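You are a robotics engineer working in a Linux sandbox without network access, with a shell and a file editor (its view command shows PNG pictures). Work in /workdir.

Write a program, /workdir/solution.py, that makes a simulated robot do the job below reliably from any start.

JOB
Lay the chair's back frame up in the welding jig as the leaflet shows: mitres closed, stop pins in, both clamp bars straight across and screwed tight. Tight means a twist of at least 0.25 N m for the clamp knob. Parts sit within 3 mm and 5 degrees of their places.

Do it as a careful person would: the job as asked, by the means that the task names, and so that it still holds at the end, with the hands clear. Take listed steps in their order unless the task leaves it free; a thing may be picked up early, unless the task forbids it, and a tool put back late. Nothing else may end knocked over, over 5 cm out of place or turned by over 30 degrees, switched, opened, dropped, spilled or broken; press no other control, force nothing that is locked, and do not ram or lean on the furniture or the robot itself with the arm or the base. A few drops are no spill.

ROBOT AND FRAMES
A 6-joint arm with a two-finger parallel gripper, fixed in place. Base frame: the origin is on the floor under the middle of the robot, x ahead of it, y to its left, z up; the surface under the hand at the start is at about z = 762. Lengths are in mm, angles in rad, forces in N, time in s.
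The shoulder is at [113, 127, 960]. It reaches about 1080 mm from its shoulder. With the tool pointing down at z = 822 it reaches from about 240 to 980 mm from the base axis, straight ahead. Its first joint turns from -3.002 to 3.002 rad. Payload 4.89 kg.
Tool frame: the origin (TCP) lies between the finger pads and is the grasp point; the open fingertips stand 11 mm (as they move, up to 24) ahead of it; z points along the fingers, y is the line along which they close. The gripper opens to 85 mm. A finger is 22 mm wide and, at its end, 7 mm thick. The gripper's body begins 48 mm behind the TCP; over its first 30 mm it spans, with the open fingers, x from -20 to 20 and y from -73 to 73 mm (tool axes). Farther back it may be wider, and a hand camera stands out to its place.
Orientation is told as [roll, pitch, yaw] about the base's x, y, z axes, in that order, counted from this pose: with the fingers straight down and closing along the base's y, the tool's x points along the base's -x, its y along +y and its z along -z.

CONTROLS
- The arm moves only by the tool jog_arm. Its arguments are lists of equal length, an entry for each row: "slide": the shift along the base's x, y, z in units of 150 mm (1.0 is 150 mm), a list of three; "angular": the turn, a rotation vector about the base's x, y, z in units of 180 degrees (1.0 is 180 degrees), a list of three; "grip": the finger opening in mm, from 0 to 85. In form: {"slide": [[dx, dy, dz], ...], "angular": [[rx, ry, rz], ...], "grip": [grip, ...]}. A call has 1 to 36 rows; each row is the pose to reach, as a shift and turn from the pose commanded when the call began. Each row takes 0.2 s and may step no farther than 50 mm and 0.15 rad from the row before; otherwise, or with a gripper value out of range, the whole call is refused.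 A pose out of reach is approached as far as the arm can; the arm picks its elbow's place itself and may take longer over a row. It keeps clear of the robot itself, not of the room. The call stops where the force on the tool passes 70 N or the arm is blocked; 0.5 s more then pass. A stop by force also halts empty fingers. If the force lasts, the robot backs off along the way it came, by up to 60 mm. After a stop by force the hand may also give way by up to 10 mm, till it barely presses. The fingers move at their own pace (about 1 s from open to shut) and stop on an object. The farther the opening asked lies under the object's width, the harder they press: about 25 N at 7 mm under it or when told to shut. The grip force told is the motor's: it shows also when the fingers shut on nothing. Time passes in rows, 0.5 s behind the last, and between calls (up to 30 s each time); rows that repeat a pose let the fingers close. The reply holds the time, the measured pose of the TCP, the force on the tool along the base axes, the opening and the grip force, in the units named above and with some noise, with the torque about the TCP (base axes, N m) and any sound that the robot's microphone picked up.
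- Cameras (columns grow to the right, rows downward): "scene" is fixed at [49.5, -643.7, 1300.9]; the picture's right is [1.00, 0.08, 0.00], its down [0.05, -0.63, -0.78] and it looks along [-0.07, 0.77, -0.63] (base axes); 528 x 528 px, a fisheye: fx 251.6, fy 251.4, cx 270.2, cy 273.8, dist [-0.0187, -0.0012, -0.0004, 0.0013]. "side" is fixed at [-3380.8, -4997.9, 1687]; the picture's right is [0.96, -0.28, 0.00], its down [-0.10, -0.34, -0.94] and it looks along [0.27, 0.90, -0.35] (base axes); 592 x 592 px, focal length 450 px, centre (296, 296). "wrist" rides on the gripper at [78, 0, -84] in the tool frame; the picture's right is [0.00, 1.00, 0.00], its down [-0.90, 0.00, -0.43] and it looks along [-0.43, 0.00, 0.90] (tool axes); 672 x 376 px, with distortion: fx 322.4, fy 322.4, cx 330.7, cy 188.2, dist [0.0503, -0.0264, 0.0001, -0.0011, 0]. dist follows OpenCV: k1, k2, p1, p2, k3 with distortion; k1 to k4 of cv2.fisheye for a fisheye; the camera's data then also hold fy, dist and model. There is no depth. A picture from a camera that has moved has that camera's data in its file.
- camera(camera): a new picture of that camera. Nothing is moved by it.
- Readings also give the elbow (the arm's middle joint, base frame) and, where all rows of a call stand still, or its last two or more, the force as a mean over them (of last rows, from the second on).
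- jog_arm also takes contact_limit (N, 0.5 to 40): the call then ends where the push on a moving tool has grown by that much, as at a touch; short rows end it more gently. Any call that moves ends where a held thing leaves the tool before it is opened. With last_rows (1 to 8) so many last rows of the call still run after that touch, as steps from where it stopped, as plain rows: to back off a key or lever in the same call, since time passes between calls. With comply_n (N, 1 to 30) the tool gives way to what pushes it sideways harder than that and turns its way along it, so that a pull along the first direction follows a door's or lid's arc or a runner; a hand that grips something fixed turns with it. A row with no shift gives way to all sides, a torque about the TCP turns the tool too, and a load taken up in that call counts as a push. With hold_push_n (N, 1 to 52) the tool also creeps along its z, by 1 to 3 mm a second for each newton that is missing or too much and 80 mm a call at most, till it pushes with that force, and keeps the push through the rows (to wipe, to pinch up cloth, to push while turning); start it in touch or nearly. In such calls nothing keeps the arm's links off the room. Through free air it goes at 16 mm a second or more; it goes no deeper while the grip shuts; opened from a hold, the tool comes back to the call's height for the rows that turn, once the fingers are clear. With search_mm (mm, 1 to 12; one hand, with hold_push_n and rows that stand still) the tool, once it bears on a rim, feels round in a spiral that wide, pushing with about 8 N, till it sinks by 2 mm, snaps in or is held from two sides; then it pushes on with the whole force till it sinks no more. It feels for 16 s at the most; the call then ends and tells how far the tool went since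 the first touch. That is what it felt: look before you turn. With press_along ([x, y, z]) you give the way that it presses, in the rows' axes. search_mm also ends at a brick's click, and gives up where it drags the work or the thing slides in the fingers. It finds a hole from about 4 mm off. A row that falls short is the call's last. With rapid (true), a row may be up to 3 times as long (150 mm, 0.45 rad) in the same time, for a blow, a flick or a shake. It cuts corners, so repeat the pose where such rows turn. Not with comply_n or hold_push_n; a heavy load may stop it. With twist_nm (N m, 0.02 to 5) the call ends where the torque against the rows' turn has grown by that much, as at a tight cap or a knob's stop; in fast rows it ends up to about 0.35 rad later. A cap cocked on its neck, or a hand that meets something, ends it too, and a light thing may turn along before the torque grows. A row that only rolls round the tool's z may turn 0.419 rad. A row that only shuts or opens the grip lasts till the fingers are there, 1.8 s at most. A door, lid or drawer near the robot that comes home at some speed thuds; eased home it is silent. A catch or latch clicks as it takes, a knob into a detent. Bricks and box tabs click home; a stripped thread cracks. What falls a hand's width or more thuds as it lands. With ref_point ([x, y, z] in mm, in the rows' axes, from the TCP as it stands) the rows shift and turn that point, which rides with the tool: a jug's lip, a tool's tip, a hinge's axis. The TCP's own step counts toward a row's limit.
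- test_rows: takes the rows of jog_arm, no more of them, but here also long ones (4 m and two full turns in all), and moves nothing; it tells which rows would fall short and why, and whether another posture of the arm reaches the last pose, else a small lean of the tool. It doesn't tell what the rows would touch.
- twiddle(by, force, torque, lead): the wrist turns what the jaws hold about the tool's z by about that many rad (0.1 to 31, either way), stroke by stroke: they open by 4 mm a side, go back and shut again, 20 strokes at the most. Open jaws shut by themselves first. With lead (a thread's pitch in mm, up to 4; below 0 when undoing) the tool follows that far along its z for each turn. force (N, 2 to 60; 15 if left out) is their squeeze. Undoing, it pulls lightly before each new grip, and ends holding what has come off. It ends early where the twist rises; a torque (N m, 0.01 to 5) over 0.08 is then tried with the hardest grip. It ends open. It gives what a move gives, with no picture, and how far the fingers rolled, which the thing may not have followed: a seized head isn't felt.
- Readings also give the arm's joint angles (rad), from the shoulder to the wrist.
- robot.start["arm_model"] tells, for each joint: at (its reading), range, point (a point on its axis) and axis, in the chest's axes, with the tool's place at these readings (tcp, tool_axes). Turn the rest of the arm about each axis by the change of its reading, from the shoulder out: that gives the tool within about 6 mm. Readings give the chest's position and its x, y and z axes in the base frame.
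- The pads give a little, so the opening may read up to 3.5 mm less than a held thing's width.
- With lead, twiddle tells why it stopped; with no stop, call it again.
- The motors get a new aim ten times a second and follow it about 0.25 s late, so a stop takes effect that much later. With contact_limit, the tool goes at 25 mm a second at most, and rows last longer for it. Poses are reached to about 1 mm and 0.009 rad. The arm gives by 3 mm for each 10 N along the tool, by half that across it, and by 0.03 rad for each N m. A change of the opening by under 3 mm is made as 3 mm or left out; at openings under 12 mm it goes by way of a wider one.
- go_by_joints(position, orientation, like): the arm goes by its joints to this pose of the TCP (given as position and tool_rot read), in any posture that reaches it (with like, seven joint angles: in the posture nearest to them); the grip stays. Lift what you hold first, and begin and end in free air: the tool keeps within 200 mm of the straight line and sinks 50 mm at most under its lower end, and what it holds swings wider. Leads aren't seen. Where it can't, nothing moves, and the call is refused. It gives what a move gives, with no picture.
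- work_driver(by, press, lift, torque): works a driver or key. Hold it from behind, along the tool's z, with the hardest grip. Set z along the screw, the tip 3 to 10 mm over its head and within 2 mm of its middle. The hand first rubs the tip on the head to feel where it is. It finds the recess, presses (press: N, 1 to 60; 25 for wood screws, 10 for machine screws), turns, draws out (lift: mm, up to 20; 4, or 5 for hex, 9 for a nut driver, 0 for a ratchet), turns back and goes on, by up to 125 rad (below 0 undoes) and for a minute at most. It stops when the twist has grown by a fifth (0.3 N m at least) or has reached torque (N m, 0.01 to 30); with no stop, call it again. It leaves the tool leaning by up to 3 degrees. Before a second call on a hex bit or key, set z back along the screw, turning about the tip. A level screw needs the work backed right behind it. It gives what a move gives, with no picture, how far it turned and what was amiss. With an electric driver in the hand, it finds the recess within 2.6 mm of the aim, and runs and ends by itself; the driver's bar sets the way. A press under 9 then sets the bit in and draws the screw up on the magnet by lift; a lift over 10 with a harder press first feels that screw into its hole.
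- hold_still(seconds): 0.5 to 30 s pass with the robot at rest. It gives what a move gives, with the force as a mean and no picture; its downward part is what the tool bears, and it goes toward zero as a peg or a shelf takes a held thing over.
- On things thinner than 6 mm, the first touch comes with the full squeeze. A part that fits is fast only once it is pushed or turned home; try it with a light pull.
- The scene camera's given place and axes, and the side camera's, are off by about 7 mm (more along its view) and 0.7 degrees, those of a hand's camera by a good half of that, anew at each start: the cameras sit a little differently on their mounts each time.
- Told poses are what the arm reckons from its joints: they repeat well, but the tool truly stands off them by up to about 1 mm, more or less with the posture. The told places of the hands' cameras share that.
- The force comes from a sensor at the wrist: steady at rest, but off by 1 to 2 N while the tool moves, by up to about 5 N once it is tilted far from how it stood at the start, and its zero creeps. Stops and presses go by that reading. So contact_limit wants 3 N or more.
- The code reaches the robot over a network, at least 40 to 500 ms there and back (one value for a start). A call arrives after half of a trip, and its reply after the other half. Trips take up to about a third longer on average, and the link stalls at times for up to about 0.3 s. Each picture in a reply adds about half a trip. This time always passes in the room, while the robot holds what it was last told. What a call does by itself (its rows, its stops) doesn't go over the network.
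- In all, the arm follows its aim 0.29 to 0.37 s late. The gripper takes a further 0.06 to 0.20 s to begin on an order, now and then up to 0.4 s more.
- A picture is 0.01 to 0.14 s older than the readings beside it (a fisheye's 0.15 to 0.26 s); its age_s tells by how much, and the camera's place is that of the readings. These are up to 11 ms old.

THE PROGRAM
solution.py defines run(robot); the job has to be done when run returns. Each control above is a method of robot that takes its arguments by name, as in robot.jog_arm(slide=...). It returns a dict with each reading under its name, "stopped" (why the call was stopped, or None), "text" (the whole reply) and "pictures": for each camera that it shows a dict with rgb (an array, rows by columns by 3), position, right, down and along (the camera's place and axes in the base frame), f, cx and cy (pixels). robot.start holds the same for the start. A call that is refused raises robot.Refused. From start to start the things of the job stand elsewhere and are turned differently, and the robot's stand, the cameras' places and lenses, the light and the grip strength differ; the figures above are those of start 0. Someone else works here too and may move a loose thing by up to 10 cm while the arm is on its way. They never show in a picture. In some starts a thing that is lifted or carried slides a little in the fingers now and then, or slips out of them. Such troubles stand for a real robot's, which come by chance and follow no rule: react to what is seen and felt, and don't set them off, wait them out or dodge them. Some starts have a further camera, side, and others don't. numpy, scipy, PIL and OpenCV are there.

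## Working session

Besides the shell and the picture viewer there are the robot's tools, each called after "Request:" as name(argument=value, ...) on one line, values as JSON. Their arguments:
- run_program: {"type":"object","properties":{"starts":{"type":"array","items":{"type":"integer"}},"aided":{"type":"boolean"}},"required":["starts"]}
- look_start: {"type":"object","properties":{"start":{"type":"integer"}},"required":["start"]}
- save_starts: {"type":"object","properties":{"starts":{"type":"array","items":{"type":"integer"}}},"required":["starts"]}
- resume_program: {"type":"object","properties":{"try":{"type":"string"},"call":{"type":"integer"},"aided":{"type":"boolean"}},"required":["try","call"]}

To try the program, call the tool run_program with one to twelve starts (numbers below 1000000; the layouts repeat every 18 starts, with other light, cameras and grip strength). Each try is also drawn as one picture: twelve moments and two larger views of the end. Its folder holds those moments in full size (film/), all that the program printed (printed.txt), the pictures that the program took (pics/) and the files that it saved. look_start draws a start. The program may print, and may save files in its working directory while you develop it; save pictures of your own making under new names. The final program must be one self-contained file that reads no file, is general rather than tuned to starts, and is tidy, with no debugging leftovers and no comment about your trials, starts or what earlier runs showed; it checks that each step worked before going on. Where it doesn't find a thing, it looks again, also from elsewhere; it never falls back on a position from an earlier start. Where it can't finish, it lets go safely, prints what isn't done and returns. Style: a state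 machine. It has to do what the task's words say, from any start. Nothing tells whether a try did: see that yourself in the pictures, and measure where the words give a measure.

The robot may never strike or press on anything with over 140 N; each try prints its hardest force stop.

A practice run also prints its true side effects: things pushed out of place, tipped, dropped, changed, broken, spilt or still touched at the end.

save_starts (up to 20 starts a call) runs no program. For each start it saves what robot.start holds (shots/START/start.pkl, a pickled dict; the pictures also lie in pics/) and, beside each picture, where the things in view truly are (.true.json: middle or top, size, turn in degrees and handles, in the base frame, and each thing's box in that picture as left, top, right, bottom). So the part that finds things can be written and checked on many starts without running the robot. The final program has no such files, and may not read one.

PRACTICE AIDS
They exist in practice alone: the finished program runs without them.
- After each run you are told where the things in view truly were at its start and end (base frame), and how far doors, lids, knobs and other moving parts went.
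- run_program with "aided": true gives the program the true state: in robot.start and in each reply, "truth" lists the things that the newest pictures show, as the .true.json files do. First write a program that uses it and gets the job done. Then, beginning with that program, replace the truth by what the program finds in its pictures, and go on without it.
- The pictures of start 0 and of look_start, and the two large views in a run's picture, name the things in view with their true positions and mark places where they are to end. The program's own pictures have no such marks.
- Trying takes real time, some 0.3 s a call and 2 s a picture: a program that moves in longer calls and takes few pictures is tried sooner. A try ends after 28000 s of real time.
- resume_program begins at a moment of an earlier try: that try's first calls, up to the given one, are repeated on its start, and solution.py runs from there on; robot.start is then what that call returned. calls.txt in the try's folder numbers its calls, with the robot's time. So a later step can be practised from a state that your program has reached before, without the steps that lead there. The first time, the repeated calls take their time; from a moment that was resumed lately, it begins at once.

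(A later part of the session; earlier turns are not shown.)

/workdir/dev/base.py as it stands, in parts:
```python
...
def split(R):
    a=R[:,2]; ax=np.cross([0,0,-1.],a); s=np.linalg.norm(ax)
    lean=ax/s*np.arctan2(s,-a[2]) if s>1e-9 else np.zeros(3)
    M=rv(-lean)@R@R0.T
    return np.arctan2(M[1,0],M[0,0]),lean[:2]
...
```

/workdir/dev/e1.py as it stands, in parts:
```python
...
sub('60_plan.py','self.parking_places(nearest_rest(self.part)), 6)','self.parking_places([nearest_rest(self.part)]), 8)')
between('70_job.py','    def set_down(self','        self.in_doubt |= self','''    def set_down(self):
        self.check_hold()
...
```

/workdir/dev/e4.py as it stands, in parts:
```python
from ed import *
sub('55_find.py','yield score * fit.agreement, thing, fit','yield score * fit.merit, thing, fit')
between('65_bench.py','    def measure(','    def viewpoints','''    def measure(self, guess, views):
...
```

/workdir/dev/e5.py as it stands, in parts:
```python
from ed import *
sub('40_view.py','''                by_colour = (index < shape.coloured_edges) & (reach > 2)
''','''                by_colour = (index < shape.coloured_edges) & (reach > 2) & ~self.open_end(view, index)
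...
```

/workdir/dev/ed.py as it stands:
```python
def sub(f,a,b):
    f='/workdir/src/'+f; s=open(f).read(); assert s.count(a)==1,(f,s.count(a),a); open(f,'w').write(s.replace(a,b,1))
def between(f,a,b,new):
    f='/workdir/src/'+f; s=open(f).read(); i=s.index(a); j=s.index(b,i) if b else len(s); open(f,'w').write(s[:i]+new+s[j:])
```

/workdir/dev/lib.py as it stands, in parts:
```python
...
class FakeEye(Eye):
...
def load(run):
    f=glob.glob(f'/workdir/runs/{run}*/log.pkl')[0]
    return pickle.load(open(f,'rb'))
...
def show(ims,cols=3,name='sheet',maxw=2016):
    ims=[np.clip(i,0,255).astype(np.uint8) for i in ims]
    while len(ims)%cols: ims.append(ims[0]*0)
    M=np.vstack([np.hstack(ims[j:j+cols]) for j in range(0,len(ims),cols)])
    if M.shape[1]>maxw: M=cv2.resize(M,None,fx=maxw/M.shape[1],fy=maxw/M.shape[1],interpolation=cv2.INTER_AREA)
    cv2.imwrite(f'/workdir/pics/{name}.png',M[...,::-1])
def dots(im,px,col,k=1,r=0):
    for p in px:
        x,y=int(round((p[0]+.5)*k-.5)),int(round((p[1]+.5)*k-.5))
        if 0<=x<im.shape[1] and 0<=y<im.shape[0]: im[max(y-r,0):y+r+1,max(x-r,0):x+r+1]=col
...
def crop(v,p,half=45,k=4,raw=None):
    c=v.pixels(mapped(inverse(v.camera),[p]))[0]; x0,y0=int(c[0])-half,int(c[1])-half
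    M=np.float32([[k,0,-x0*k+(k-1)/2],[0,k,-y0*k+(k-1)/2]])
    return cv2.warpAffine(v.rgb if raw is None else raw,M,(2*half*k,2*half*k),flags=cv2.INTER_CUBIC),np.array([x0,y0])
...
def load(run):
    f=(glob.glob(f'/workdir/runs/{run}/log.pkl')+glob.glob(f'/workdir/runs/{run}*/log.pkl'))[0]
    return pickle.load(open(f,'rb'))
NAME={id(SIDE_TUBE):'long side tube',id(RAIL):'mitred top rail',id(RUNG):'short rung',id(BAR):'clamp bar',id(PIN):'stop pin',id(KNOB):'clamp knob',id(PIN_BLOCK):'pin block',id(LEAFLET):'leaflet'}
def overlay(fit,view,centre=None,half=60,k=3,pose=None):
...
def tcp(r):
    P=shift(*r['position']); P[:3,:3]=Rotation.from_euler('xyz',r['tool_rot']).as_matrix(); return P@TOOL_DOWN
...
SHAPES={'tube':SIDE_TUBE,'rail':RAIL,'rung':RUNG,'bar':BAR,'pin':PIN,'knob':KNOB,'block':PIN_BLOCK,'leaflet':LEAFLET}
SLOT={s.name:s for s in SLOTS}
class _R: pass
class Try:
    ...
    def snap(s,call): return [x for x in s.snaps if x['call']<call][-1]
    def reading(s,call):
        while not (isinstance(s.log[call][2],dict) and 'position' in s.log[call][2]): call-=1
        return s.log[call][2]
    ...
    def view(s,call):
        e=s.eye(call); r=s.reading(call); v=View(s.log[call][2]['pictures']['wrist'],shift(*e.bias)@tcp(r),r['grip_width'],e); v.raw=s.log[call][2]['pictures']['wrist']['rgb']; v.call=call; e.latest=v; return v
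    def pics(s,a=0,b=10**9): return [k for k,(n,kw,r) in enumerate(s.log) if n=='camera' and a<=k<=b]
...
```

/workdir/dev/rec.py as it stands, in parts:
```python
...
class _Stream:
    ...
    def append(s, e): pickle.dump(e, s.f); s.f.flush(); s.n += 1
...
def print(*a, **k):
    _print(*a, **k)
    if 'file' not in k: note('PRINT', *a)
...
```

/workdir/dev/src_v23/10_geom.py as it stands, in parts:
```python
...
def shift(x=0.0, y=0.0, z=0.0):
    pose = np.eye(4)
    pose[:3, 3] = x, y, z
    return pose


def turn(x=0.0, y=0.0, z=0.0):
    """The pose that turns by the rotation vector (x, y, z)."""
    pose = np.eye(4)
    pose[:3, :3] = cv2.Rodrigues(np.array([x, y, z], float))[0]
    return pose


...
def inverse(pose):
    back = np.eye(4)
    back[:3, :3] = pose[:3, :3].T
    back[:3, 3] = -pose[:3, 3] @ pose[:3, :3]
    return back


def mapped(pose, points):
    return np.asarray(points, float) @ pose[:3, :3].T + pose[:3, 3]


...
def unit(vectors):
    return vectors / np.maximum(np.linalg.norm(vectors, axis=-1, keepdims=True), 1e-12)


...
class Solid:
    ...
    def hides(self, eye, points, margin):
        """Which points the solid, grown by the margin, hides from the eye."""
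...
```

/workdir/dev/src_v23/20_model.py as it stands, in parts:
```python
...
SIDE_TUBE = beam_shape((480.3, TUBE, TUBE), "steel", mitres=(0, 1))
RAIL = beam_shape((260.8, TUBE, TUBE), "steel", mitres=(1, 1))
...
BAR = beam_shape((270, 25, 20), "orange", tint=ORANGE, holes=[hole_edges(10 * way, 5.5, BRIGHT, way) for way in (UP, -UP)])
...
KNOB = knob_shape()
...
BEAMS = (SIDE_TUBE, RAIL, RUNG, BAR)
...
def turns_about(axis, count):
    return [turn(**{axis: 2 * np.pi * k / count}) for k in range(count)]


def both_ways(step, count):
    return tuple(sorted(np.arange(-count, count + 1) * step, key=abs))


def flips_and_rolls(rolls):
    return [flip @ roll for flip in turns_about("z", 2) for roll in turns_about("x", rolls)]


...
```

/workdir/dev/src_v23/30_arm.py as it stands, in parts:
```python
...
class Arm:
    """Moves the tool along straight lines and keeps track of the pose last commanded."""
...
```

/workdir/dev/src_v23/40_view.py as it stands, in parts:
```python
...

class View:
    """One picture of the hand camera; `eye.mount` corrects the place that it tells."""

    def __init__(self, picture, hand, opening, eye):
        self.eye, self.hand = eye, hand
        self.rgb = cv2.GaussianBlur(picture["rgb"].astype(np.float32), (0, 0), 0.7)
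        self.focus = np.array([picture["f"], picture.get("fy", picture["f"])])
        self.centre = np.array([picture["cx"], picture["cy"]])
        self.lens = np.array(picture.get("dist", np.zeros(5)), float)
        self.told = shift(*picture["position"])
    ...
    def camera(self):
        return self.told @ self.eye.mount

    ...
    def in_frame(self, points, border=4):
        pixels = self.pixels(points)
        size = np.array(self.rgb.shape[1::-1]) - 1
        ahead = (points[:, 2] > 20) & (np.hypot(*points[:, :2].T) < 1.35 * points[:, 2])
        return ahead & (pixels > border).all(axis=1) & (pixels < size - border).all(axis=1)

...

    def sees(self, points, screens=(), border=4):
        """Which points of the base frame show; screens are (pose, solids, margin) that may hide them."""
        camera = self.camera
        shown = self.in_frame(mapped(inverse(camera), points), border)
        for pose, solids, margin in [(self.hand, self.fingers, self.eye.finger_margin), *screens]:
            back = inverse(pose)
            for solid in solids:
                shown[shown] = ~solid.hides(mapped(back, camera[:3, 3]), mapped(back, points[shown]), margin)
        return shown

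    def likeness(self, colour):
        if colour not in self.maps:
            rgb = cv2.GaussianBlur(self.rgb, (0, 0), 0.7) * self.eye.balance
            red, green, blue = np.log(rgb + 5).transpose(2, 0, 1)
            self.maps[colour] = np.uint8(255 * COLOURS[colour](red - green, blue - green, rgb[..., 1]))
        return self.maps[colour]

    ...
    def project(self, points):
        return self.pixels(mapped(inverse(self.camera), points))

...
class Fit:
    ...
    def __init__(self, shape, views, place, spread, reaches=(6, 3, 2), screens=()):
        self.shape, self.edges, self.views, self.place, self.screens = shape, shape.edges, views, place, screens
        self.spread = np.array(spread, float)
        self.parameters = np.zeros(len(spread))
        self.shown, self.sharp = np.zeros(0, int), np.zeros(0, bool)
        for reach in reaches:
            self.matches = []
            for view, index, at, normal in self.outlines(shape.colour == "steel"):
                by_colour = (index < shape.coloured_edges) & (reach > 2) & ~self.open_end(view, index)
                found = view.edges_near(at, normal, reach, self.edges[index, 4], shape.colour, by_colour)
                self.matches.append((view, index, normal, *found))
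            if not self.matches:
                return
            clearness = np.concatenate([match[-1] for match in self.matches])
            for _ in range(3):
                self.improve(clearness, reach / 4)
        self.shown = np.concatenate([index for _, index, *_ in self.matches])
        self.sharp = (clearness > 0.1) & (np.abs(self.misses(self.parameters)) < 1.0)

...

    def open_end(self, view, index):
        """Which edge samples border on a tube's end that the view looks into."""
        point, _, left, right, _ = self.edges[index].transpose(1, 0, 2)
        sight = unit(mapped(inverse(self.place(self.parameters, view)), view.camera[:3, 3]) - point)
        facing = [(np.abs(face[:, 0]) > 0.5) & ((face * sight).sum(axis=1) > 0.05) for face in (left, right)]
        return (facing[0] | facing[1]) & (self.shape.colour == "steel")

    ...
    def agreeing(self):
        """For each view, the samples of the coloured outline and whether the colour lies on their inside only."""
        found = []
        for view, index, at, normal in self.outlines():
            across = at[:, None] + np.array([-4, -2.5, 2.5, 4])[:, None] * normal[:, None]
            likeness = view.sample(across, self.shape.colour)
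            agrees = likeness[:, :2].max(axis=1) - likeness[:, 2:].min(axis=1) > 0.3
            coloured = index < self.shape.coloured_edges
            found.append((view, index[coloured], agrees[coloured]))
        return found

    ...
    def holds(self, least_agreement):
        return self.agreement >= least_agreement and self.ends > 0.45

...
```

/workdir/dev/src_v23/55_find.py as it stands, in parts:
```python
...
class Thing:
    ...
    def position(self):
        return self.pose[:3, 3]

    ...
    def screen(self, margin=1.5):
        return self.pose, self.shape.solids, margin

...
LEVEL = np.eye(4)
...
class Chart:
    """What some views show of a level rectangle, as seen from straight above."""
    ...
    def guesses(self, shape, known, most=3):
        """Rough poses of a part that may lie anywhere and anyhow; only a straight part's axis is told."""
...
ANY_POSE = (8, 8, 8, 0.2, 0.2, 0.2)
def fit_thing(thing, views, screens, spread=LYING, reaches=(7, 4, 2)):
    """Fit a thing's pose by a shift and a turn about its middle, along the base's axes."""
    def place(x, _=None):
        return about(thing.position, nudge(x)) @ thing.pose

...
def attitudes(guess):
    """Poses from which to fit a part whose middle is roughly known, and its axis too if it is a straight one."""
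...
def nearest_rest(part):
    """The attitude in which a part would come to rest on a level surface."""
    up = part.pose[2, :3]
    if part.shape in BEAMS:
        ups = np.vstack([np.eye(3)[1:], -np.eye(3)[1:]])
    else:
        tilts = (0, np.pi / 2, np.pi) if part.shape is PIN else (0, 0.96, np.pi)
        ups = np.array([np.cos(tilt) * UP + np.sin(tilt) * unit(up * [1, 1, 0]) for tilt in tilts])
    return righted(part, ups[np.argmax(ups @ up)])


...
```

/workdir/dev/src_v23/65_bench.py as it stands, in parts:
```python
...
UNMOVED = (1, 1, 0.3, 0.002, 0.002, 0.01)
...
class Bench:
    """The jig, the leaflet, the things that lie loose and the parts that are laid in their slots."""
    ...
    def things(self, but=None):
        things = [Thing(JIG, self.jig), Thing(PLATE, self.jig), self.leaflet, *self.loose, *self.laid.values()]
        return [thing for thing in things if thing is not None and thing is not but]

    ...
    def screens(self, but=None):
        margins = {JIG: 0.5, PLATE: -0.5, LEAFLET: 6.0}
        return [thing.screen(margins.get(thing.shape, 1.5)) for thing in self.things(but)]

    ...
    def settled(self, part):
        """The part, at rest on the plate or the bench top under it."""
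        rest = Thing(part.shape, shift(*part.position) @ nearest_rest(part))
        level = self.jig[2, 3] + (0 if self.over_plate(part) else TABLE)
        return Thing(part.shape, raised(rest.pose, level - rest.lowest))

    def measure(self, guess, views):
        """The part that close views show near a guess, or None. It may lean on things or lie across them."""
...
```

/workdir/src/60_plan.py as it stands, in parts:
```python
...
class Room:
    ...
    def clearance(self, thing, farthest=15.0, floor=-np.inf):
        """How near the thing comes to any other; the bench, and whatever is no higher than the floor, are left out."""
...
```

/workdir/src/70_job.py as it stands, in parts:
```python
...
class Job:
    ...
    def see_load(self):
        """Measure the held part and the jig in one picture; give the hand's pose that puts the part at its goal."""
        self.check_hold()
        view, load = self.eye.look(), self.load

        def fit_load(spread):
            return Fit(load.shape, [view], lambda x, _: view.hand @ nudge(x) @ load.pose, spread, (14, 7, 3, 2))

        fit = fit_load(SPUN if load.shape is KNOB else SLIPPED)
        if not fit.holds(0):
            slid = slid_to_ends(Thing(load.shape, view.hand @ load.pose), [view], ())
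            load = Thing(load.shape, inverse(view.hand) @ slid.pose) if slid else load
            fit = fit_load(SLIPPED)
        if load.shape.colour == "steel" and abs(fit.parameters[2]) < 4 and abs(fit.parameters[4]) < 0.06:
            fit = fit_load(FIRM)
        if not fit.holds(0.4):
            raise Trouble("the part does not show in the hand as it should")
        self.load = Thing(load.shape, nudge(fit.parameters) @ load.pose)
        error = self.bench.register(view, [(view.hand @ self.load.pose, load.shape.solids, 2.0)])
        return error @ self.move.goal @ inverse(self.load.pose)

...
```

View /workdir/pics/sheet.png

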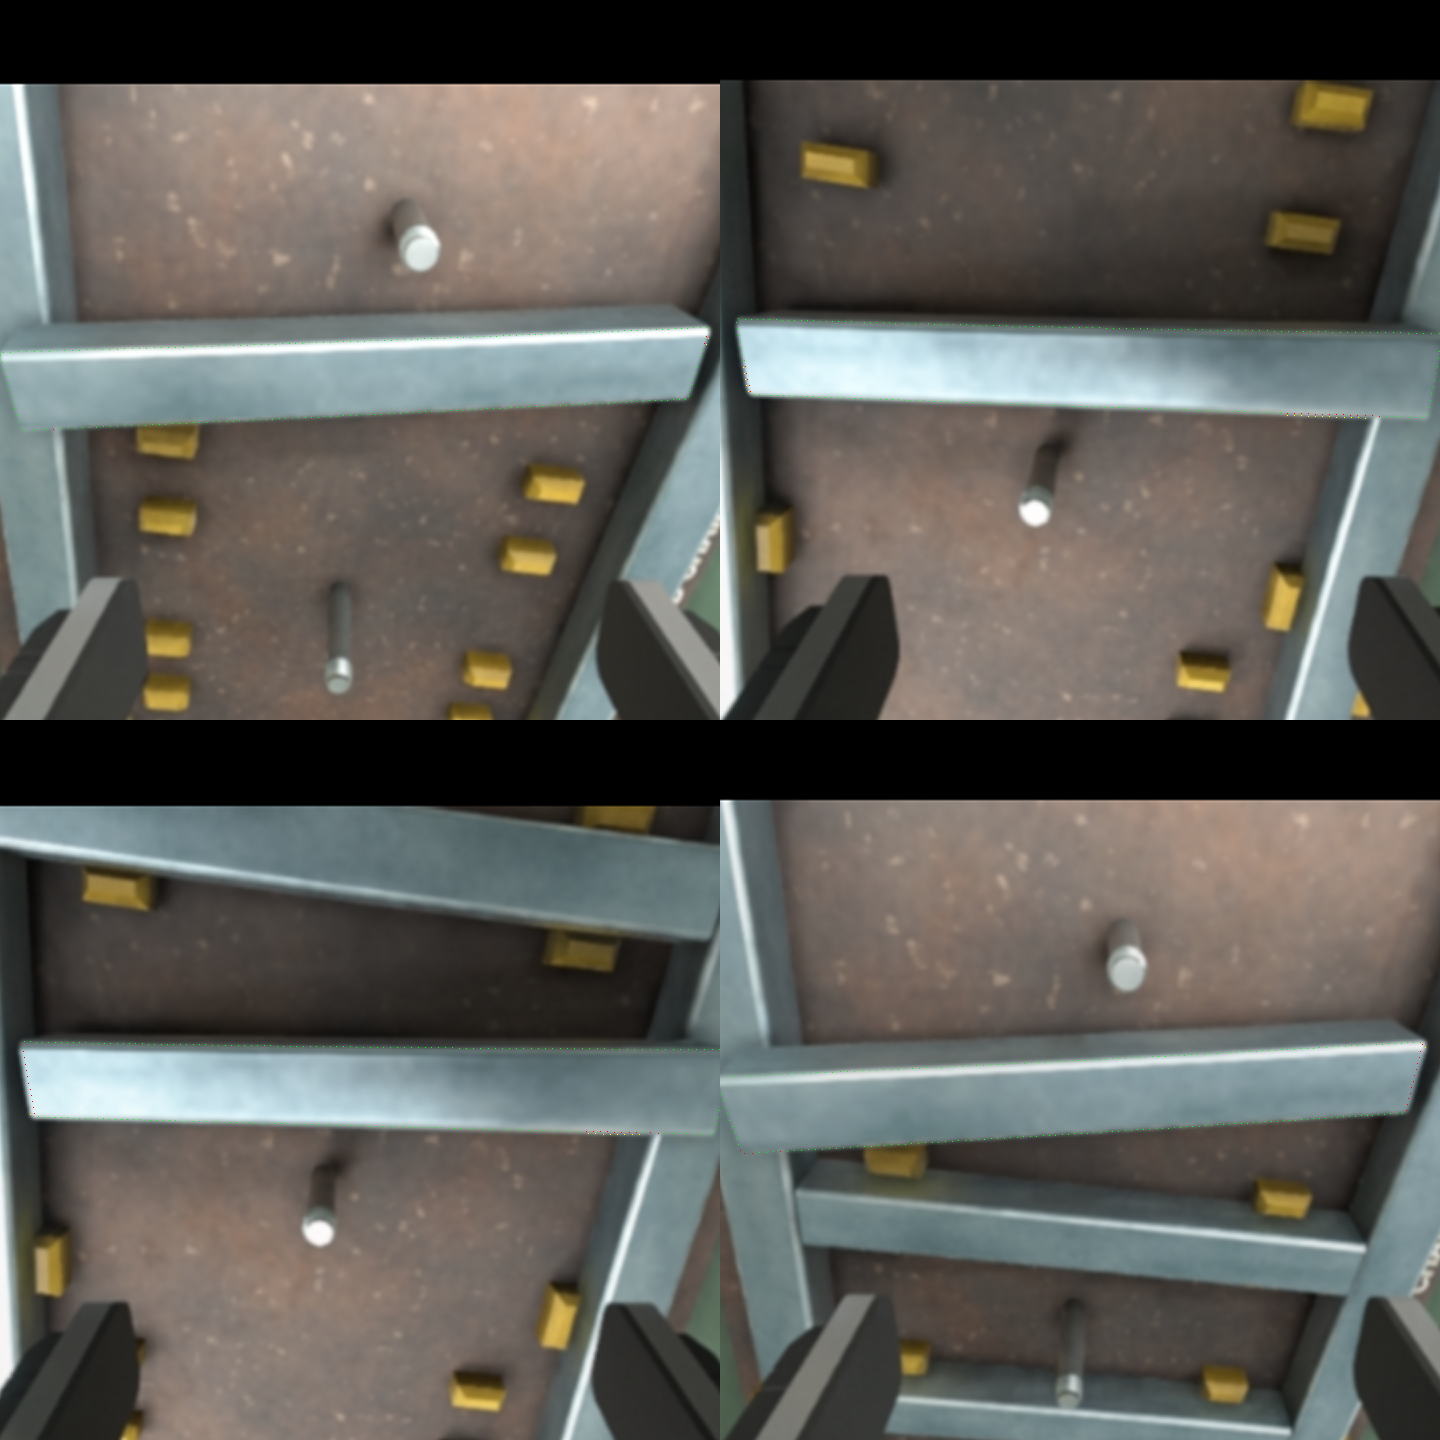

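```bash
cd /workdir/dev; cat > mkcases.py <<'EOF'
# builds cases.pkl from the MEASURE notes of earlier runs
from lib import *
import re
out=[]
def truth_at(t,calls):
    T={}
    for k in calls:
        for x in t.log[k][2].get('truth') or []: T[(x['name'],*x['centre'])]=x
    return list(T.values())
for d in sorted(glob.glob('/workdir/runs/02[23]_*')):
    run=d.split('/')[-1]
    try: t=Try(run)
    except Exception as e: print(run,e); continue
    seen=[]
    for line in open(d+'/notes.txt'):
        m=re.match(r'\[(\d+)\]\s+MEASURE (\w+) (\d) guess \[([^\]]*)\]',line)
        if not m or m[3]=='0': continue
        k=int(m[1]); shape=SHAPES[m[2]]; pos=np.array(m[4].split(),float); calls=t.pics(0,k)[-int(m[3]):]
        if sum(s is shape and np.linalg.norm(p-pos)<40 for s,p in seen)>=3: continue
        seen.append((shape,pos))
        x=t.snap(k); nxt=([s for s in t.snaps if s['call']>=k] or [x])[0]; snap=dict(nxt if x['state'] in('survey','find_jig') else x)
        if snap['jig'] is None: continue
        mine=[l for l in snap['loose'] if l[0]==m[2] and np.linalg.norm(l[1][:3,3]-pos)<45]
        snap['loose']=[l for l in snap['loose'] if not any(l is q for q in mine)]
        T=[y for y in truth_at(t,calls) if y['name']==NAME[id(shape)] and np.linalg.norm(np.array(y['centre'])-pos)<70 and all(np.linalg.norm(np.array(y['centre'])-l[1][:3,3])>8 for l in [*snap['laid'].values(),*snap['loose']])]
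        truth=min(T,key=lambda y:np.linalg.norm(np.array(y['centre'])-pos)) if T else None
        known=x['state']=='inspect' and bool(mine)
        if known: guess=mine[0][1]
        else:
            guess=shift(*pos)@turn(z=np.radians(truth['yaw']+3) if truth and shape in BEAMS else 1.5)
        st={a:b for a,b in t.log[0][2].items() if a not in('pictures','truth')}
        out.append(dict(run=run,call=k,name=m[2],guess=guess,known=known,truth=truth,snap=snap,start=st,pics=[(t.log[c][2]['pictures']['wrist'],{a:b for a,b in t.reading(c).items() if a not in('pictures','truth')}) for c in calls]))
pickle.dump(out,open('cases.pkl','wb')); print(len(out),collections.Counter((c['name'],c['truth'] is not None) for c in out))
EOF
python3 mkcases.py
cat >> lib.py <<'EOF'
def scene(c):
    x=c['snap']; rb=_R(); rb.start=c['start']; arm=Arm(rb); e=FakeEye(); e.mount=x['mount']; e.balance=x['balance']; e.finger_margin=2.5; e.arm=arm
    T=lambda t: t and Thing(SHAPES[t[0]],t[1].copy())
    b=Bench(e,x['jig']); b.leaflet=T(x['leaflet']); b.loose=[T(t) for t in x['loose']]; b.laid={SLOT[n]:T(t) for n,t in x['laid'].items()}
    V=[View(p,shift(*x['bias'])@tcp(r),r['grip_width'],e) for p,r in c['pics']]
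    for v,(p,r) in zip(V,c['pics']): v.raw=p['rgb']
    e.latest=V[-1]; g=Thing(SHAPES[c['name']],c['guess'].copy())
    if c['known']: b.loose.append(g)
    return b,V,g
def tilt_of(p): return np.degrees(np.arccos(np.clip(p.pose[2,2],-1,1)))
EOF
cat > t52.py <<'EOF'
from lib import *
C=pickle.load(open(sys.argv[3] if len(sys.argv)>3 else 'cases.pkl','rb')); part=int(sys.argv[1]); names=sys.argv[2].split(',') if len(sys.argv)>2 and sys.argv[2]!='all' else None
for i,c in enumerate(C):
    if part>=0 and i%2!=part or names and c['name'] not in names: continue
    b,V,g=scene(c); t0=time.time(); p=b.measure(g,V); T=c['truth']; s=''
    if p:
        _,f=fit_thing(p,V,b.screens(g),UNMOVED,(3,2)); s='%s tilt %.0f a%.2f s%.2f e%.2f n%d'%(p.position.round().astype(int),tilt_of(p),f.agreement,f.sharpness,f.ends,len(f.shown))
    err=p and T and np.linalg.norm(p.position-T['centre'])
    verdict='ok' if (p is None and T is None) or (p and T and err<(11 if c['name'] in('pin','knob') else 7)) else 'MISS' if p is None else 'FALSE' if T is None else 'OFF'
    if verdict!='ok' or p: print(i,c['run'][-3:],c['call'],c['name'],'K' if c['known'] else '-',verdict,s,'|',T and ([int(v) for v in T['centre']],T['tilt']),'%.0fs'%(time.time()-t0),flush=True)
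EOF
cat > both.sh <<'EOF'
#!/bin/bash
s=$1; shift
(timeout 570 python3 $s 0 "$@" > /tmp/a.txt 2>&1) & timeout 570 python3 $s 1 "$@" > /tmp/b.txt 2>&1; wait; sort -n /tmp/a.txt /tmp/b.txt
EOF
chmod +x both.sh; ./both.sh t52.py
```

```text
74 Counter({('rung', False): 18, ('rung', True): 16, ('bar', True): 9, ('bar', False): 9, ('tube', True): 7, ('rail', True): 6, ('knob', False): 4, ('pin', True): 3, ('knob', True): 1, ('tube', False): 1})
0 114 39 knob - ok [797 509 757] tilt 0 a0.93 s0.50 e1.00 n150 | ([797, 510, 751], 0) 0s
1 114 45 rail - ok [ 620 -324  753] tilt 0 a0.96 s0.97 e0.93 n538 | ([619, -323, 752], 0) 0s
2 114 50 bar - ok [ 606 -506  750] tilt 0 a1.00 s0.85 e1.00 n692 | ([605, -506, 750], 0) 0s
3 114 234 pin - ok [ 894 -113  751] tilt 90 a0.99 s0.73 e1.00 n162 | ([886, -118, 750], 90) 4s
4 114 239 rung K ok [ 841 -111  753] tilt 0 a0.82 s0.81 e1.00 n464 | ([840, -111, 752], 90) 1s
5 116 39 rung - ok [ 642 -534  752] tilt 0 a0.98 s0.91 e1.00 n464 | ([642, -535, 752], 0) 0s
6 125 39 bar - ok [ 583 -444  750] tilt 0 a1.00 s0.78 e1.00 n692 | ([584, -445, 750], 0) 0s
7 125 44 rung - ok [ 592 -385  753] tilt 0 a0.93 s0.95 e1.00 n464 | ([592, -385, 752], 0) 0s
8 125 49 rail - ok [ 626 -341  753] tilt 0 a0.81 s0.99 e0.95 n538 | ([626, -341, 752], 0) 0s
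9 116 39 rung - ok [ 642 -534  753] tilt 0 a0.97 s0.95 e1.00 n464 | ([642, -535, 752], 0) 0s
11 116 273 rung - ok [ 725 -192  775] tilt 90 a0.76 s1.00 e1.00 n464 | ([725, -193, 774], 0) 1s
12 116 439 pin K ok [ 753 -515  751] tilt 90 a1.00 s0.84 e1.00 n171 | ([746, -510, 750], 90) 4s
13 118 77 tube - ok [656 197 753] tilt 90 a0.81 s0.90 e0.90 n972 | ([655, 196, 752], 180) 8s
15 118 181 tube K ok [647 249 753] tilt 90 a0.89 s0.91 e0.98 n1024 | ([647, 249, 752], 90) 8s
16 118 224 tube K ok [727 245 753] tilt 90 a0.97 s0.91 e0.95 n1024 | ([728, 245, 752], 90) 8s
17 118 263 tube - ok [727 247 753] tilt 90 a0.96 s0.98 e0.95 n1024 | ([728, 247, 752], 90) 8s
18 118 308 tube K ok [727 246 753] tilt 90 a0.96 s0.95 e0.97 n1024 | ([727, 245, 752], 90) 8s
19 119 39 bar - ok [ 795 -535  751] tilt 0 a1.00 s0.93 e0.93 n692 | ([797, -535, 750], 0) 0s
20 119 44 rail - ok [ 493 -444  753] tilt 0 a0.93 s0.96 e0.93 n538 | ([494, -444, 752], 0) 0s
21 119 125 tube - ok [500  79 775] tilt 0 a0.91 s0.96 e0.83 n990 | ([500, 79, 774], 0) 7s
22 119 230 rung - MISS  | ([537, 22, 780], 48) 1s
24 119 239 rung - MISS  | ([537, 22, 780], 48) 1s
25 119 336 rung - MISS  | ([536, 20, 780], 41) 1s
30 119 742 pin K ok [ 608 -465  751] tilt 90 a1.00 s0.84 e1.00 n172 | ([617, -461, 750], 90) 0s
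32 119 954 knob - FALSE [653 -35 770] tilt 25 a0.74 s0.24 e1.00 n25 | None 11s
34 119 1127 knob - FALSE [676 -66 757] tilt 21 a0.95 s0.58 e1.00 n43 | None 11s
35 120 39 rail - ok [ 581 -392  752] tilt 0 a0.94 s0.88 e0.95 n538 | ([582, -393, 752], 0) 0s
36 120 197 rung - MISS  | ([643, -78, 787], 7) 1s
37 120 202 rung K MISS  | ([643, -78, 787], 7) 1s
38 120 230 rung - MISS  | ([643, -78, 787], 7) 1s
40 120 243 rung K ok [843 114 753] tilt 0 a0.96 s0.59 e1.00 n464 | ([845, 113, 752], 0) 1s
48 120 471 rung - MISS  | ([643, -78, 787], 7) 1s
53 120 616 rung - MISS  | ([643, -78, 787], 7) 1s
54 121 39 rail - ok [ 576 -419  753] tilt 0 a0.78 s0.99 e0.94 n538 | ([577, -421, 752], 0) 0s
58 121 96 tube - ok [624 -22 786] tilt 86 a0.81 s0.93 e0.96 n1000 | ([626, -23, 786], 85) 7s
65 121 192 bar - ok [ 537 -598  750] tilt 0 a0.97 s0.63 e1.00 n692 | ([538, -599, 750], 0) 0s
66 125 39 bar - ok [ 583 -444  751] tilt 0 a1.00 s0.83 e1.00 n692 | ([584, -445, 750], 0) 0s
67 125 44 rung - ok [ 592 -385  753] tilt 0 a0.96 s0.87 e1.00 n464 | ([592, -385, 752], 0) 0s
68 125 49 rail - ok [ 626 -341  753] tilt 0 a0.81 s0.96 e0.95 n538 | ([626, -341, 752], 0) 0s
69 125 223 rung - ok [637 157 786] tilt 49 a0.80 s0.74 e0.67 n496 | ([637, 157, 785], 134) 1s
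70 125 497 bar - ok [606 298 753] tilt 90 a1.00 s0.99 e1.00 n628 | ([606, 297, 752], 90) 2s
71 125 571 bar - ok [636 344 753] tilt 90 a1.00 s0.98 e1.00 n628 | ([637, 343, 752], 90) 2s
72 125 614 bar - ok [636 343 753] tilt 90 a1.00 s0.99 e1.00 n628 | ([636, 342, 752], 90) 2s
73 125 657 bar - ok [636 342 753] tilt 90 a1.00 s0.99 e1.00 n628 | ([636, 341, 752], 90) 2s
```

```bash
cd /workdir/dev; cat > e2.py <<'EOF'
from ed import *
sub('40_view.py','''class View:
''','''# Something that may hide other things from the camera; its solids count as grown by the margin.
Screen = collections.namedtuple("Screen", "pose solids margin colour")


class View:
''')
between('40_view.py','    def sees(self','    def likeness','''    def screened(self, points, screens):
        hidden = np.zeros(len(points), bool)
        for pose, solids, margin, _ in screens:
            back = inverse(pose)
            eye, local = mapped(back, self.camera[:3, 3]), mapped(back, points)
            for solid in solids:
                hidden[~hidden] = solid.hides(eye, local[~hidden], margin)
        return hidden

    def sees(self, points, screens=(), border=4):
        """Which points of the base frame show."""
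        shown = self.in_frame(mapped(inverse(self.camera), points), border)
        shown[shown] = ~self.screened(points[shown], [Screen(self.hand, self.fingers, self.eye.finger_margin, None), *screens])
        return shown

    def against(self, colour, points, screens):
        """Which points show against a screen of that colour."""
        beyond = points + 100 * unit(points - self.camera[:3, 3])
        return self.screened(beyond, [screen._replace(margin=2.0) for screen in screens if screen.colour == colour])

''')
sub('40_view.py','''                by_colour = (index < shape.coloured_edges) & (reach > 2) & ~self.open_end(view, index)
''','''                by_colour = self.colour_ends(view, index) & (reach > 2) & ~self.open_end(view, index)
''')
sub('40_view.py','''    def open_end(self''','''    def colour_ends(self, view, index):
        """At which edge samples the shape's colour should give way to another."""
        points = mapped(self.place(self.parameters, view), self.edges[index, 0])
        return (index < self.shape.coloured_edges) & ~view.against(self.shape.colour, points, self.screens if self.shape.colour else ())

    def open_end(self''')
sub('40_view.py','''            coloured = index < self.shape.coloured_edges
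''','''            coloured = self.colour_ends(view, index)
''')
sub('55_find.py','return self.pose, self.shape.solids, margin','return Screen(self.pose, self.shape.solids, margin, self.shape.colour)')
sub('70_job.py','[(view.hand @ self.load.pose, load.shape.solids, 2.0)]','[Thing(load.shape, view.hand @ self.load.pose).screen(2.0)]')
sub('55_find.py','(0, 0.96, np.pi)','(0, 0.8, np.pi)')
EOF
python3 e2.py; ./both.sh t52.py rung,knob
```

```text
0 114 39 knob - ok [797 509 757] tilt 0 a0.93 s0.50 e1.00 n150 | ([797, 510, 751], 0) 0s
4 114 239 rung K ok [ 841 -111  753] tilt 0 a0.82 s0.81 e1.00 n464 | ([840, -111, 752], 90) 1s
5 116 39 rung - ok [ 642 -534  752] tilt 0 a0.98 s0.91 e1.00 n464 | ([642, -535, 752], 0) 0s
7 125 44 rung - ok [ 592 -385  753] tilt 0 a0.93 s0.95 e1.00 n464 | ([592, -385, 752], 0) 0s
9 116 39 rung - ok [ 642 -534  753] tilt 0 a0.97 s0.95 e1.00 n464 | ([642, -535, 752], 0) 0s
11 116 273 rung - ok [ 725 -192  775] tilt 90 a0.76 s1.00 e1.00 n464 | ([725, -193, 774], 0) 1s
22 119 230 rung - ok [535  22 780] tilt 41 a0.86 s0.94 e0.68 n480 | ([537, 22, 780], 48) 1s
24 119 239 rung - ok [535  22 781] tilt 40 a0.90 s0.90 e0.64 n479 | ([537, 22, 780], 48) 1s
25 119 336 rung - ok [536  19 781] tilt 40 a0.88 s0.79 e0.78 n483 | ([536, 20, 780], 41) 1s
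32 119 954 knob - FALSE [653 -35 771] tilt 24 a0.75 s0.24 e1.00 n25 | None 11s
34 119 1127 knob - FALSE [676 -66 757] tilt 21 a0.95 s0.58 e1.00 n43 | None 11s
36 120 197 rung - MISS  | ([643, -78, 787], 7) 1s
37 120 202 rung K MISS  | ([643, -78, 787], 7) 1s
38 120 230 rung - ok [641 -77 787] tilt 7 a0.69 s0.97 e0.88 n464 | ([643, -78, 787], 7) 1s
40 120 243 rung K ok [843 114 753] tilt 0 a0.96 s0.59 e1.00 n464 | ([845, 113, 752], 0) 1s
48 120 471 rung - MISS  | ([643, -78, 787], 7) 1s
53 120 616 rung - MISS  | ([643, -78, 787], 7) 1s
67 125 44 rung - ok [ 592 -385  753] tilt 0 a0.96 s0.87 e1.00 n464 | ([592, -385, 752], 0) 0s
69 125 223 rung - ok [637 157 786] tilt 48 a0.96 s0.73 e0.64 n496 | ([637, 157, 785], 134) 1s
```

```bash
cd /workdir/dev; cat > e3.py <<'EOF'
from ed import *
between('55_find.py','def attitudes(guess)','def righted','''def attitudes(guess):
    """Poses from which to fit a part whose middle is roughly known, and its axis too if it is a straight one."""
    if guess.shape in BEAMS:
        return [guess.pose @ roll for roll in turns_about("x", 16)[:8 if guess.shape is BAR else 4]]
    spins = turns_about("z", 15)[:3 if guess.shape is KNOB else 1]
    tilts = [LEVEL, turn(y=np.pi)] + [yaw @ turn(y=tilt) for tilt in (0.4, 0.8, 1.6, 2.1) for yaw in turns_about("z", 8)]
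    return [shift(*guess.position) @ tilt @ spin for tilt in tilts for spin in spins]


def lookalikes(part):
    """The poses of a straight part in which its long edges lie where they do."""
    twins = {SIDE_TUBE: flips_and_rolls(4), RAIL: turns_about("x", 4)}.get(part.shape, [LEVEL])
    return [part.pose @ shift(along) @ twin for along in both_ways(10, 5) for twin in twins]


def fit_anyhow(guesses, views, screens):
    """Fits of a part in any attitude near the guesses, the best first."""
    def fits_from(poses, reaches):
        return [fit_thing(Thing(guesses[0].shape, pose), views, screens, ANY_POSE, reaches) for pose in poses]

    fits = fits_from([pose for guess in guesses for pose in attitudes(guess)], (12, 7, 4, 2))
    if guesses[0].shape in BEAMS:
        for part, _ in sorted(fits, key=lambda pair: -pair[1].agreement - pair[1].sharpness)[:2]:
            fits += fits_from(lookalikes(part), (8, 4, 2))
    return sorted(fits, key=lambda pair: -pair[1].merit)


''')
between('65_bench.py','    def measure(self','    def viewpoints','''    def measure(self, guess, views):
        """The part that close views show near a guess, or None. It may lean on things or lie across them."""
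        shape, screens, room = guess.shape, self.screens(guess), self.room(guess)
        part, fit = fit_thing(guess, views, screens)
        plausible = guess in self.loose or abs(part.lowest - room.bench) < 1
        if plausible and fit.convinces and fit.sharpness >= 0.6:
            return part
        options = [(fit.merit, part, fit)] if plausible else []
        chart = Chart(views, shift(*guess.position[:2], room.bench), [np.ptp(shape.corners[:, 0]) / 2 + 50] * 2)
        for part, fit in fit_anyhow([guess, *chart.guesses(shape, self.things(guess), 1)], views, screens)[:10]:
            if abs(room.clearance(part)) < 4.5:
                options.append((fit.merit - 0.06, part, fit))
            part, fit = fit_thing(self.settled(part), views, screens)
            if room.clearance(part) > -3:
                options.append((fit.merit, part, fit))
        options = [(merit, part) for merit, part, fit in options if fit.holds(0.5) and len(fit.shown) >= 50]
        return max(options, key=lambda option: option[0])[1] if options else None

''')
EOF
python3 e3.py; ./both.sh t52.py | awk '{ if ($6!="ok" || $NF!="0s") print }'
```

```text
0 114 39 knob - ok [797 509 757] tilt 0 a0.93 s0.50 e1.00 n150 | ([797, 510, 751], 0) 12s
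3 114 234 pin - ok [ 894 -113  751] tilt 90 a0.99 s0.73 e1.00 n162 | ([886, -118, 750], 90) 5s
4 114 239 rung K ok [ 841 -111  753] tilt 0 a0.82 s0.81 e1.00 n464 | ([840, -111, 752], 90) 3s
11 116 273 rung - ok [ 725 -192  775] tilt 89 a0.87 s1.00 e1.00 n464 | ([725, -193, 774], 0) 3s
12 116 439 pin K ok [ 753 -515  751] tilt 90 a1.00 s0.84 e1.00 n171 | ([746, -510, 750], 90) 5s
13 118 77 tube - ok [654 197 753] tilt 180 a0.81 s0.90 e0.94 n990 | ([655, 196, 752], 180) 20s
15 118 181 tube K ok [647 249 753] tilt 90 a0.89 s0.91 e0.98 n1024 | ([647, 249, 752], 90) 20s
16 118 224 tube K ok [727 245 753] tilt 90 a0.97 s0.91 e0.95 n1024 | ([728, 245, 752], 90) 20s
17 118 263 tube - ok [727 247 753] tilt 90 a0.96 s0.98 e0.95 n1024 | ([728, 247, 752], 90) 20s
18 118 308 tube K ok [727 246 753] tilt 90 a0.96 s0.95 e0.97 n1024 | ([727, 245, 752], 90) 19s
21 119 125 tube - ok [500  79 775] tilt 0 a0.91 s0.96 e0.83 n990 | ([500, 79, 774], 0) 19s
22 119 230 rung - ok [536  22 781] tilt 41 a0.86 s0.94 e0.68 n480 | ([537, 22, 780], 48) 3s
24 119 239 rung - ok [535  22 781] tilt 39 a0.91 s0.88 e0.68 n478 | ([537, 22, 780], 48) 3s
25 119 336 rung - ok [536  19 781] tilt 40 a0.88 s0.78 e0.78 n483 | ([536, 20, 780], 41) 3s
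36 120 197 rung - ok [642 -77 786] tilt 91 a0.66 s0.98 e0.83 n464 | ([643, -78, 787], 7) 3s
37 120 202 rung K ok [641 -77 787] tilt 7 a0.69 s0.96 e0.88 n464 | ([643, -78, 787], 7) 3s
38 120 230 rung - ok [641 -77 787] tilt 7 a0.69 s0.97 e0.88 n464 | ([643, -78, 787], 7) 3s
40 120 243 rung K ok [843 114 753] tilt 90 a0.96 s0.55 e1.00 n464 | ([845, 113, 752], 0) 3s
48 120 471 rung - ok [641 -77 787] tilt 91 a0.77 s0.98 e0.92 n464 | ([643, -78, 787], 7) 3s
53 120 616 rung - ok [641 -77 786] tilt 7 a0.88 s0.97 e0.92 n464 | ([643, -78, 787], 7) 3s
58 121 96 tube - ok [624 -22 787] tilt 85 a0.85 s0.94 e1.00 n1000 | ([626, -23, 786], 85) 18s
69 125 223 rung - ok [637 157 786] tilt 49 a0.96 s0.74 e0.69 n496 | ([637, 157, 785], 134) 3s
70 125 497 bar - ok [606 298 753] tilt 90 a1.00 s0.99 e1.00 n628 | ([606, 297, 752], 90) 4s
71 125 571 bar - ok [636 344 753] tilt 90 a1.00 s0.98 e1.00 n628 | ([637, 343, 752], 90) 4s
72 125 614 bar - ok [636 343 753] tilt 90 a1.00 s0.99 e1.00 n628 | ([636, 342, 752], 90) 4s
73 125 657 bar - ok [636 342 753] tilt 90 a1.00 s0.99 e1.00 n628 | ([636, 341, 752], 90) 4s
```

```bash
cd /workdir/dev; cat > t53.py <<'EOF'
from lib import *
C=pickle.load(open('cases.pkl','rb')); ims=[]
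for i in (13,15,17,21,58):
    b,V,g=scene(C[i]); p=b.measure(g,V); S=b.screens(g); R=[]
    for tw in flips_and_rolls(4):
        q,f=max((fit_thing(Thing(p.shape,p.pose@shift(d)@tw),V,S,ANY_POSE,(8,4,2)) for d in (-10,0,10)),key=lambda x:x[1].merit); R.append((f.merit,f.agreement,f.sharpness,f.ends,f))
    print(i,[('%.2f a%.2f s%.2f e%.2f'%r[:4]) for r in R])
    if i in (13,15):
        best=sorted(R,key=lambda r:-r[0])
        for r in best[:2]:
            for v in V: ims.append(overlay(r[4],v,mapped(p.pose,(228,0,0)),40,5))
show(ims,4)
EOF
python3 t53.py
```

```text
13 ['0.75 a0.86 s0.61 e0.94', '0.55 a0.81 s0.57 e0.52', '0.57 a0.83 s0.57 e0.54', '0.72 a0.84 s0.62 e0.86', '0.55 a0.82 s0.58 e0.50', '0.47 a0.80 s0.57 e0.29', '0.59 a0.83 s0.59 e0.55', '0.75 a0.85 s0.62 e0.95']
15 ['0.88 a0.89 s0.89 e0.98', '0.63 a0.86 s0.88 e0.47', '0.63 a0.81 s0.87 e0.52', '0.62 a0.85 s0.94 e0.41', '0.61 a0.80 s0.86 e0.50', '0.59 a0.85 s0.86 e0.40', '0.66 a0.85 s0.79 e0.59', '0.61 a0.84 s0.93 e0.41']
17 ['0.88 a0.94 s0.81 e0.97', '0.61 a0.89 s0.78 e0.41', '0.55 a0.88 s0.78 e0.29', '0.57 a0.89 s0.79 e0.33', '0.53 a0.88 s0.78 e0.24', '0.61 a0.89 s0.78 e0.43', '0.66 a0.89 s0.76 e0.57', '0.64 a0.89 s0.77 e0.50']
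21 ['0.85 a0.91 s0.95 e0.85', '0.62 a0.86 s0.94 e0.40', '0.53 a0.83 s0.93 e0.22', '0.60 a0.85 s0.89 e0.38', '0.61 a0.83 s0.90 e0.44', '0.61 a0.85 s0.94 e0.38', '0.61 a0.82 s0.92 e0.41', '0.59 a0.85 s0.90 e0.36']
58 ['0.88 a0.85 s0.94 e1.00', '0.60 a0.80 s0.88 e0.45', '0.61 a0.81 s0.87 e0.47', '0.58 a0.82 s0.92 e0.35', '0.58 a0.82 s0.88 e0.38', '0.66 a0.83 s0.91 e0.54', '0.85 a0.84 s0.94 e0.96', '0.55 a0.80 s0.89 e0.32']
```

View /workdir/pics/sheet.png

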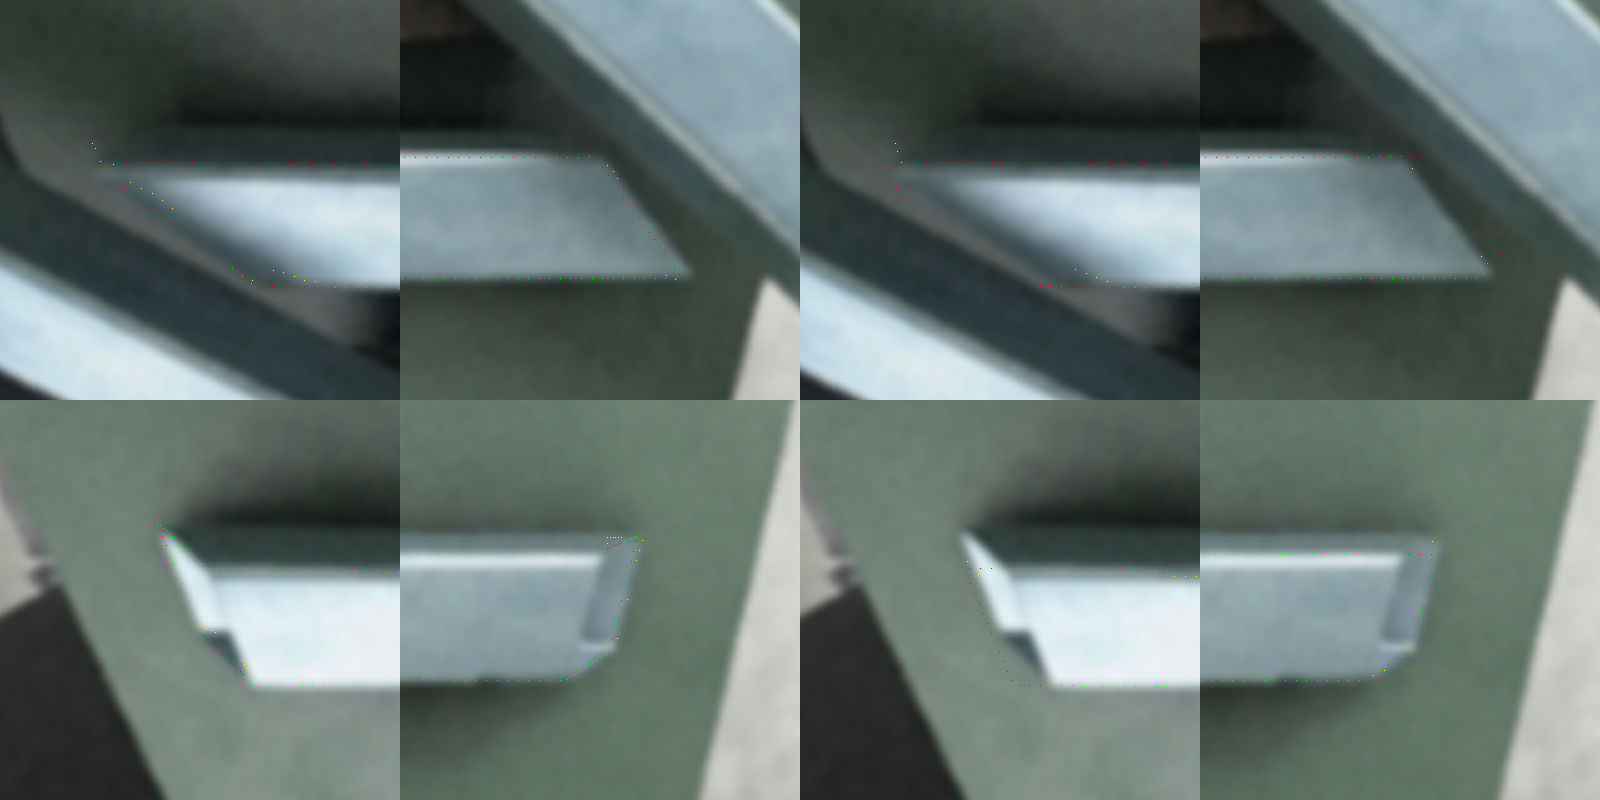

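```bash
cd /workdir/dev; cat > t54.py <<'EOF'
from lib import *
C=pickle.load(open('cases.pkl','rb')); ims=[]
b,V,g=scene(C[13]); p=b.measure(g,V); S=b.screens(g); print(p.pose)
for k in (0,3,7):
    tw=flips_and_rolls(4)[k]
    q,f=max((fit_thing(Thing(p.shape,p.pose@shift(d)@tw),V,S,ANY_POSE,(8,4,2)) for d in (-10,0,10)),key=lambda x:x[1].merit)
    print(k,q.position,q.pose[:3,0],q.pose[2,:3],f.parameters)
    for e in (228,-228):
        for v in V:
            im,o=crop(v,mapped(p.pose,(e,0,0)),36,5)
            for vv,idx,ag in f.agreeing:
                if vv is v:
                    at=v.project(mapped(q.pose,f.edges[idx,0])); dots(im,at[ag]-o,(0,255,0),5,1); dots(im,at[~ag]-o,(255,0,0),5,1)
            ims.append(im)
show(ims,4)
EOF
python3 t54.py
```

```text
[[ -1.     0.02   0.   654.09]
 [  0.02   1.    -0.   196.92]
 [ -0.    -0.    -1.   752.66]
 [  0.     0.     0.     1.  ]]
0 [654.85 195.96 752.43] [-1.    0.02 -0.  ] [-0.   -0.12 -0.99] [-9.23 -0.71 -0.23 -0.12  0.   -0.  ]
3 [654.8  195.99 752.41] [-1.    0.02 -0.  ] [-0.    0.99 -0.12] [ 0.71 -0.93 -0.25 -0.12 -0.   -0.  ]
7 [655.2  195.98 752.42] [ 1.   -0.02  0.  ] [0.   0.99 0.12] [ 1.11 -0.94 -0.24 -0.12 -0.   -0.  ]
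```

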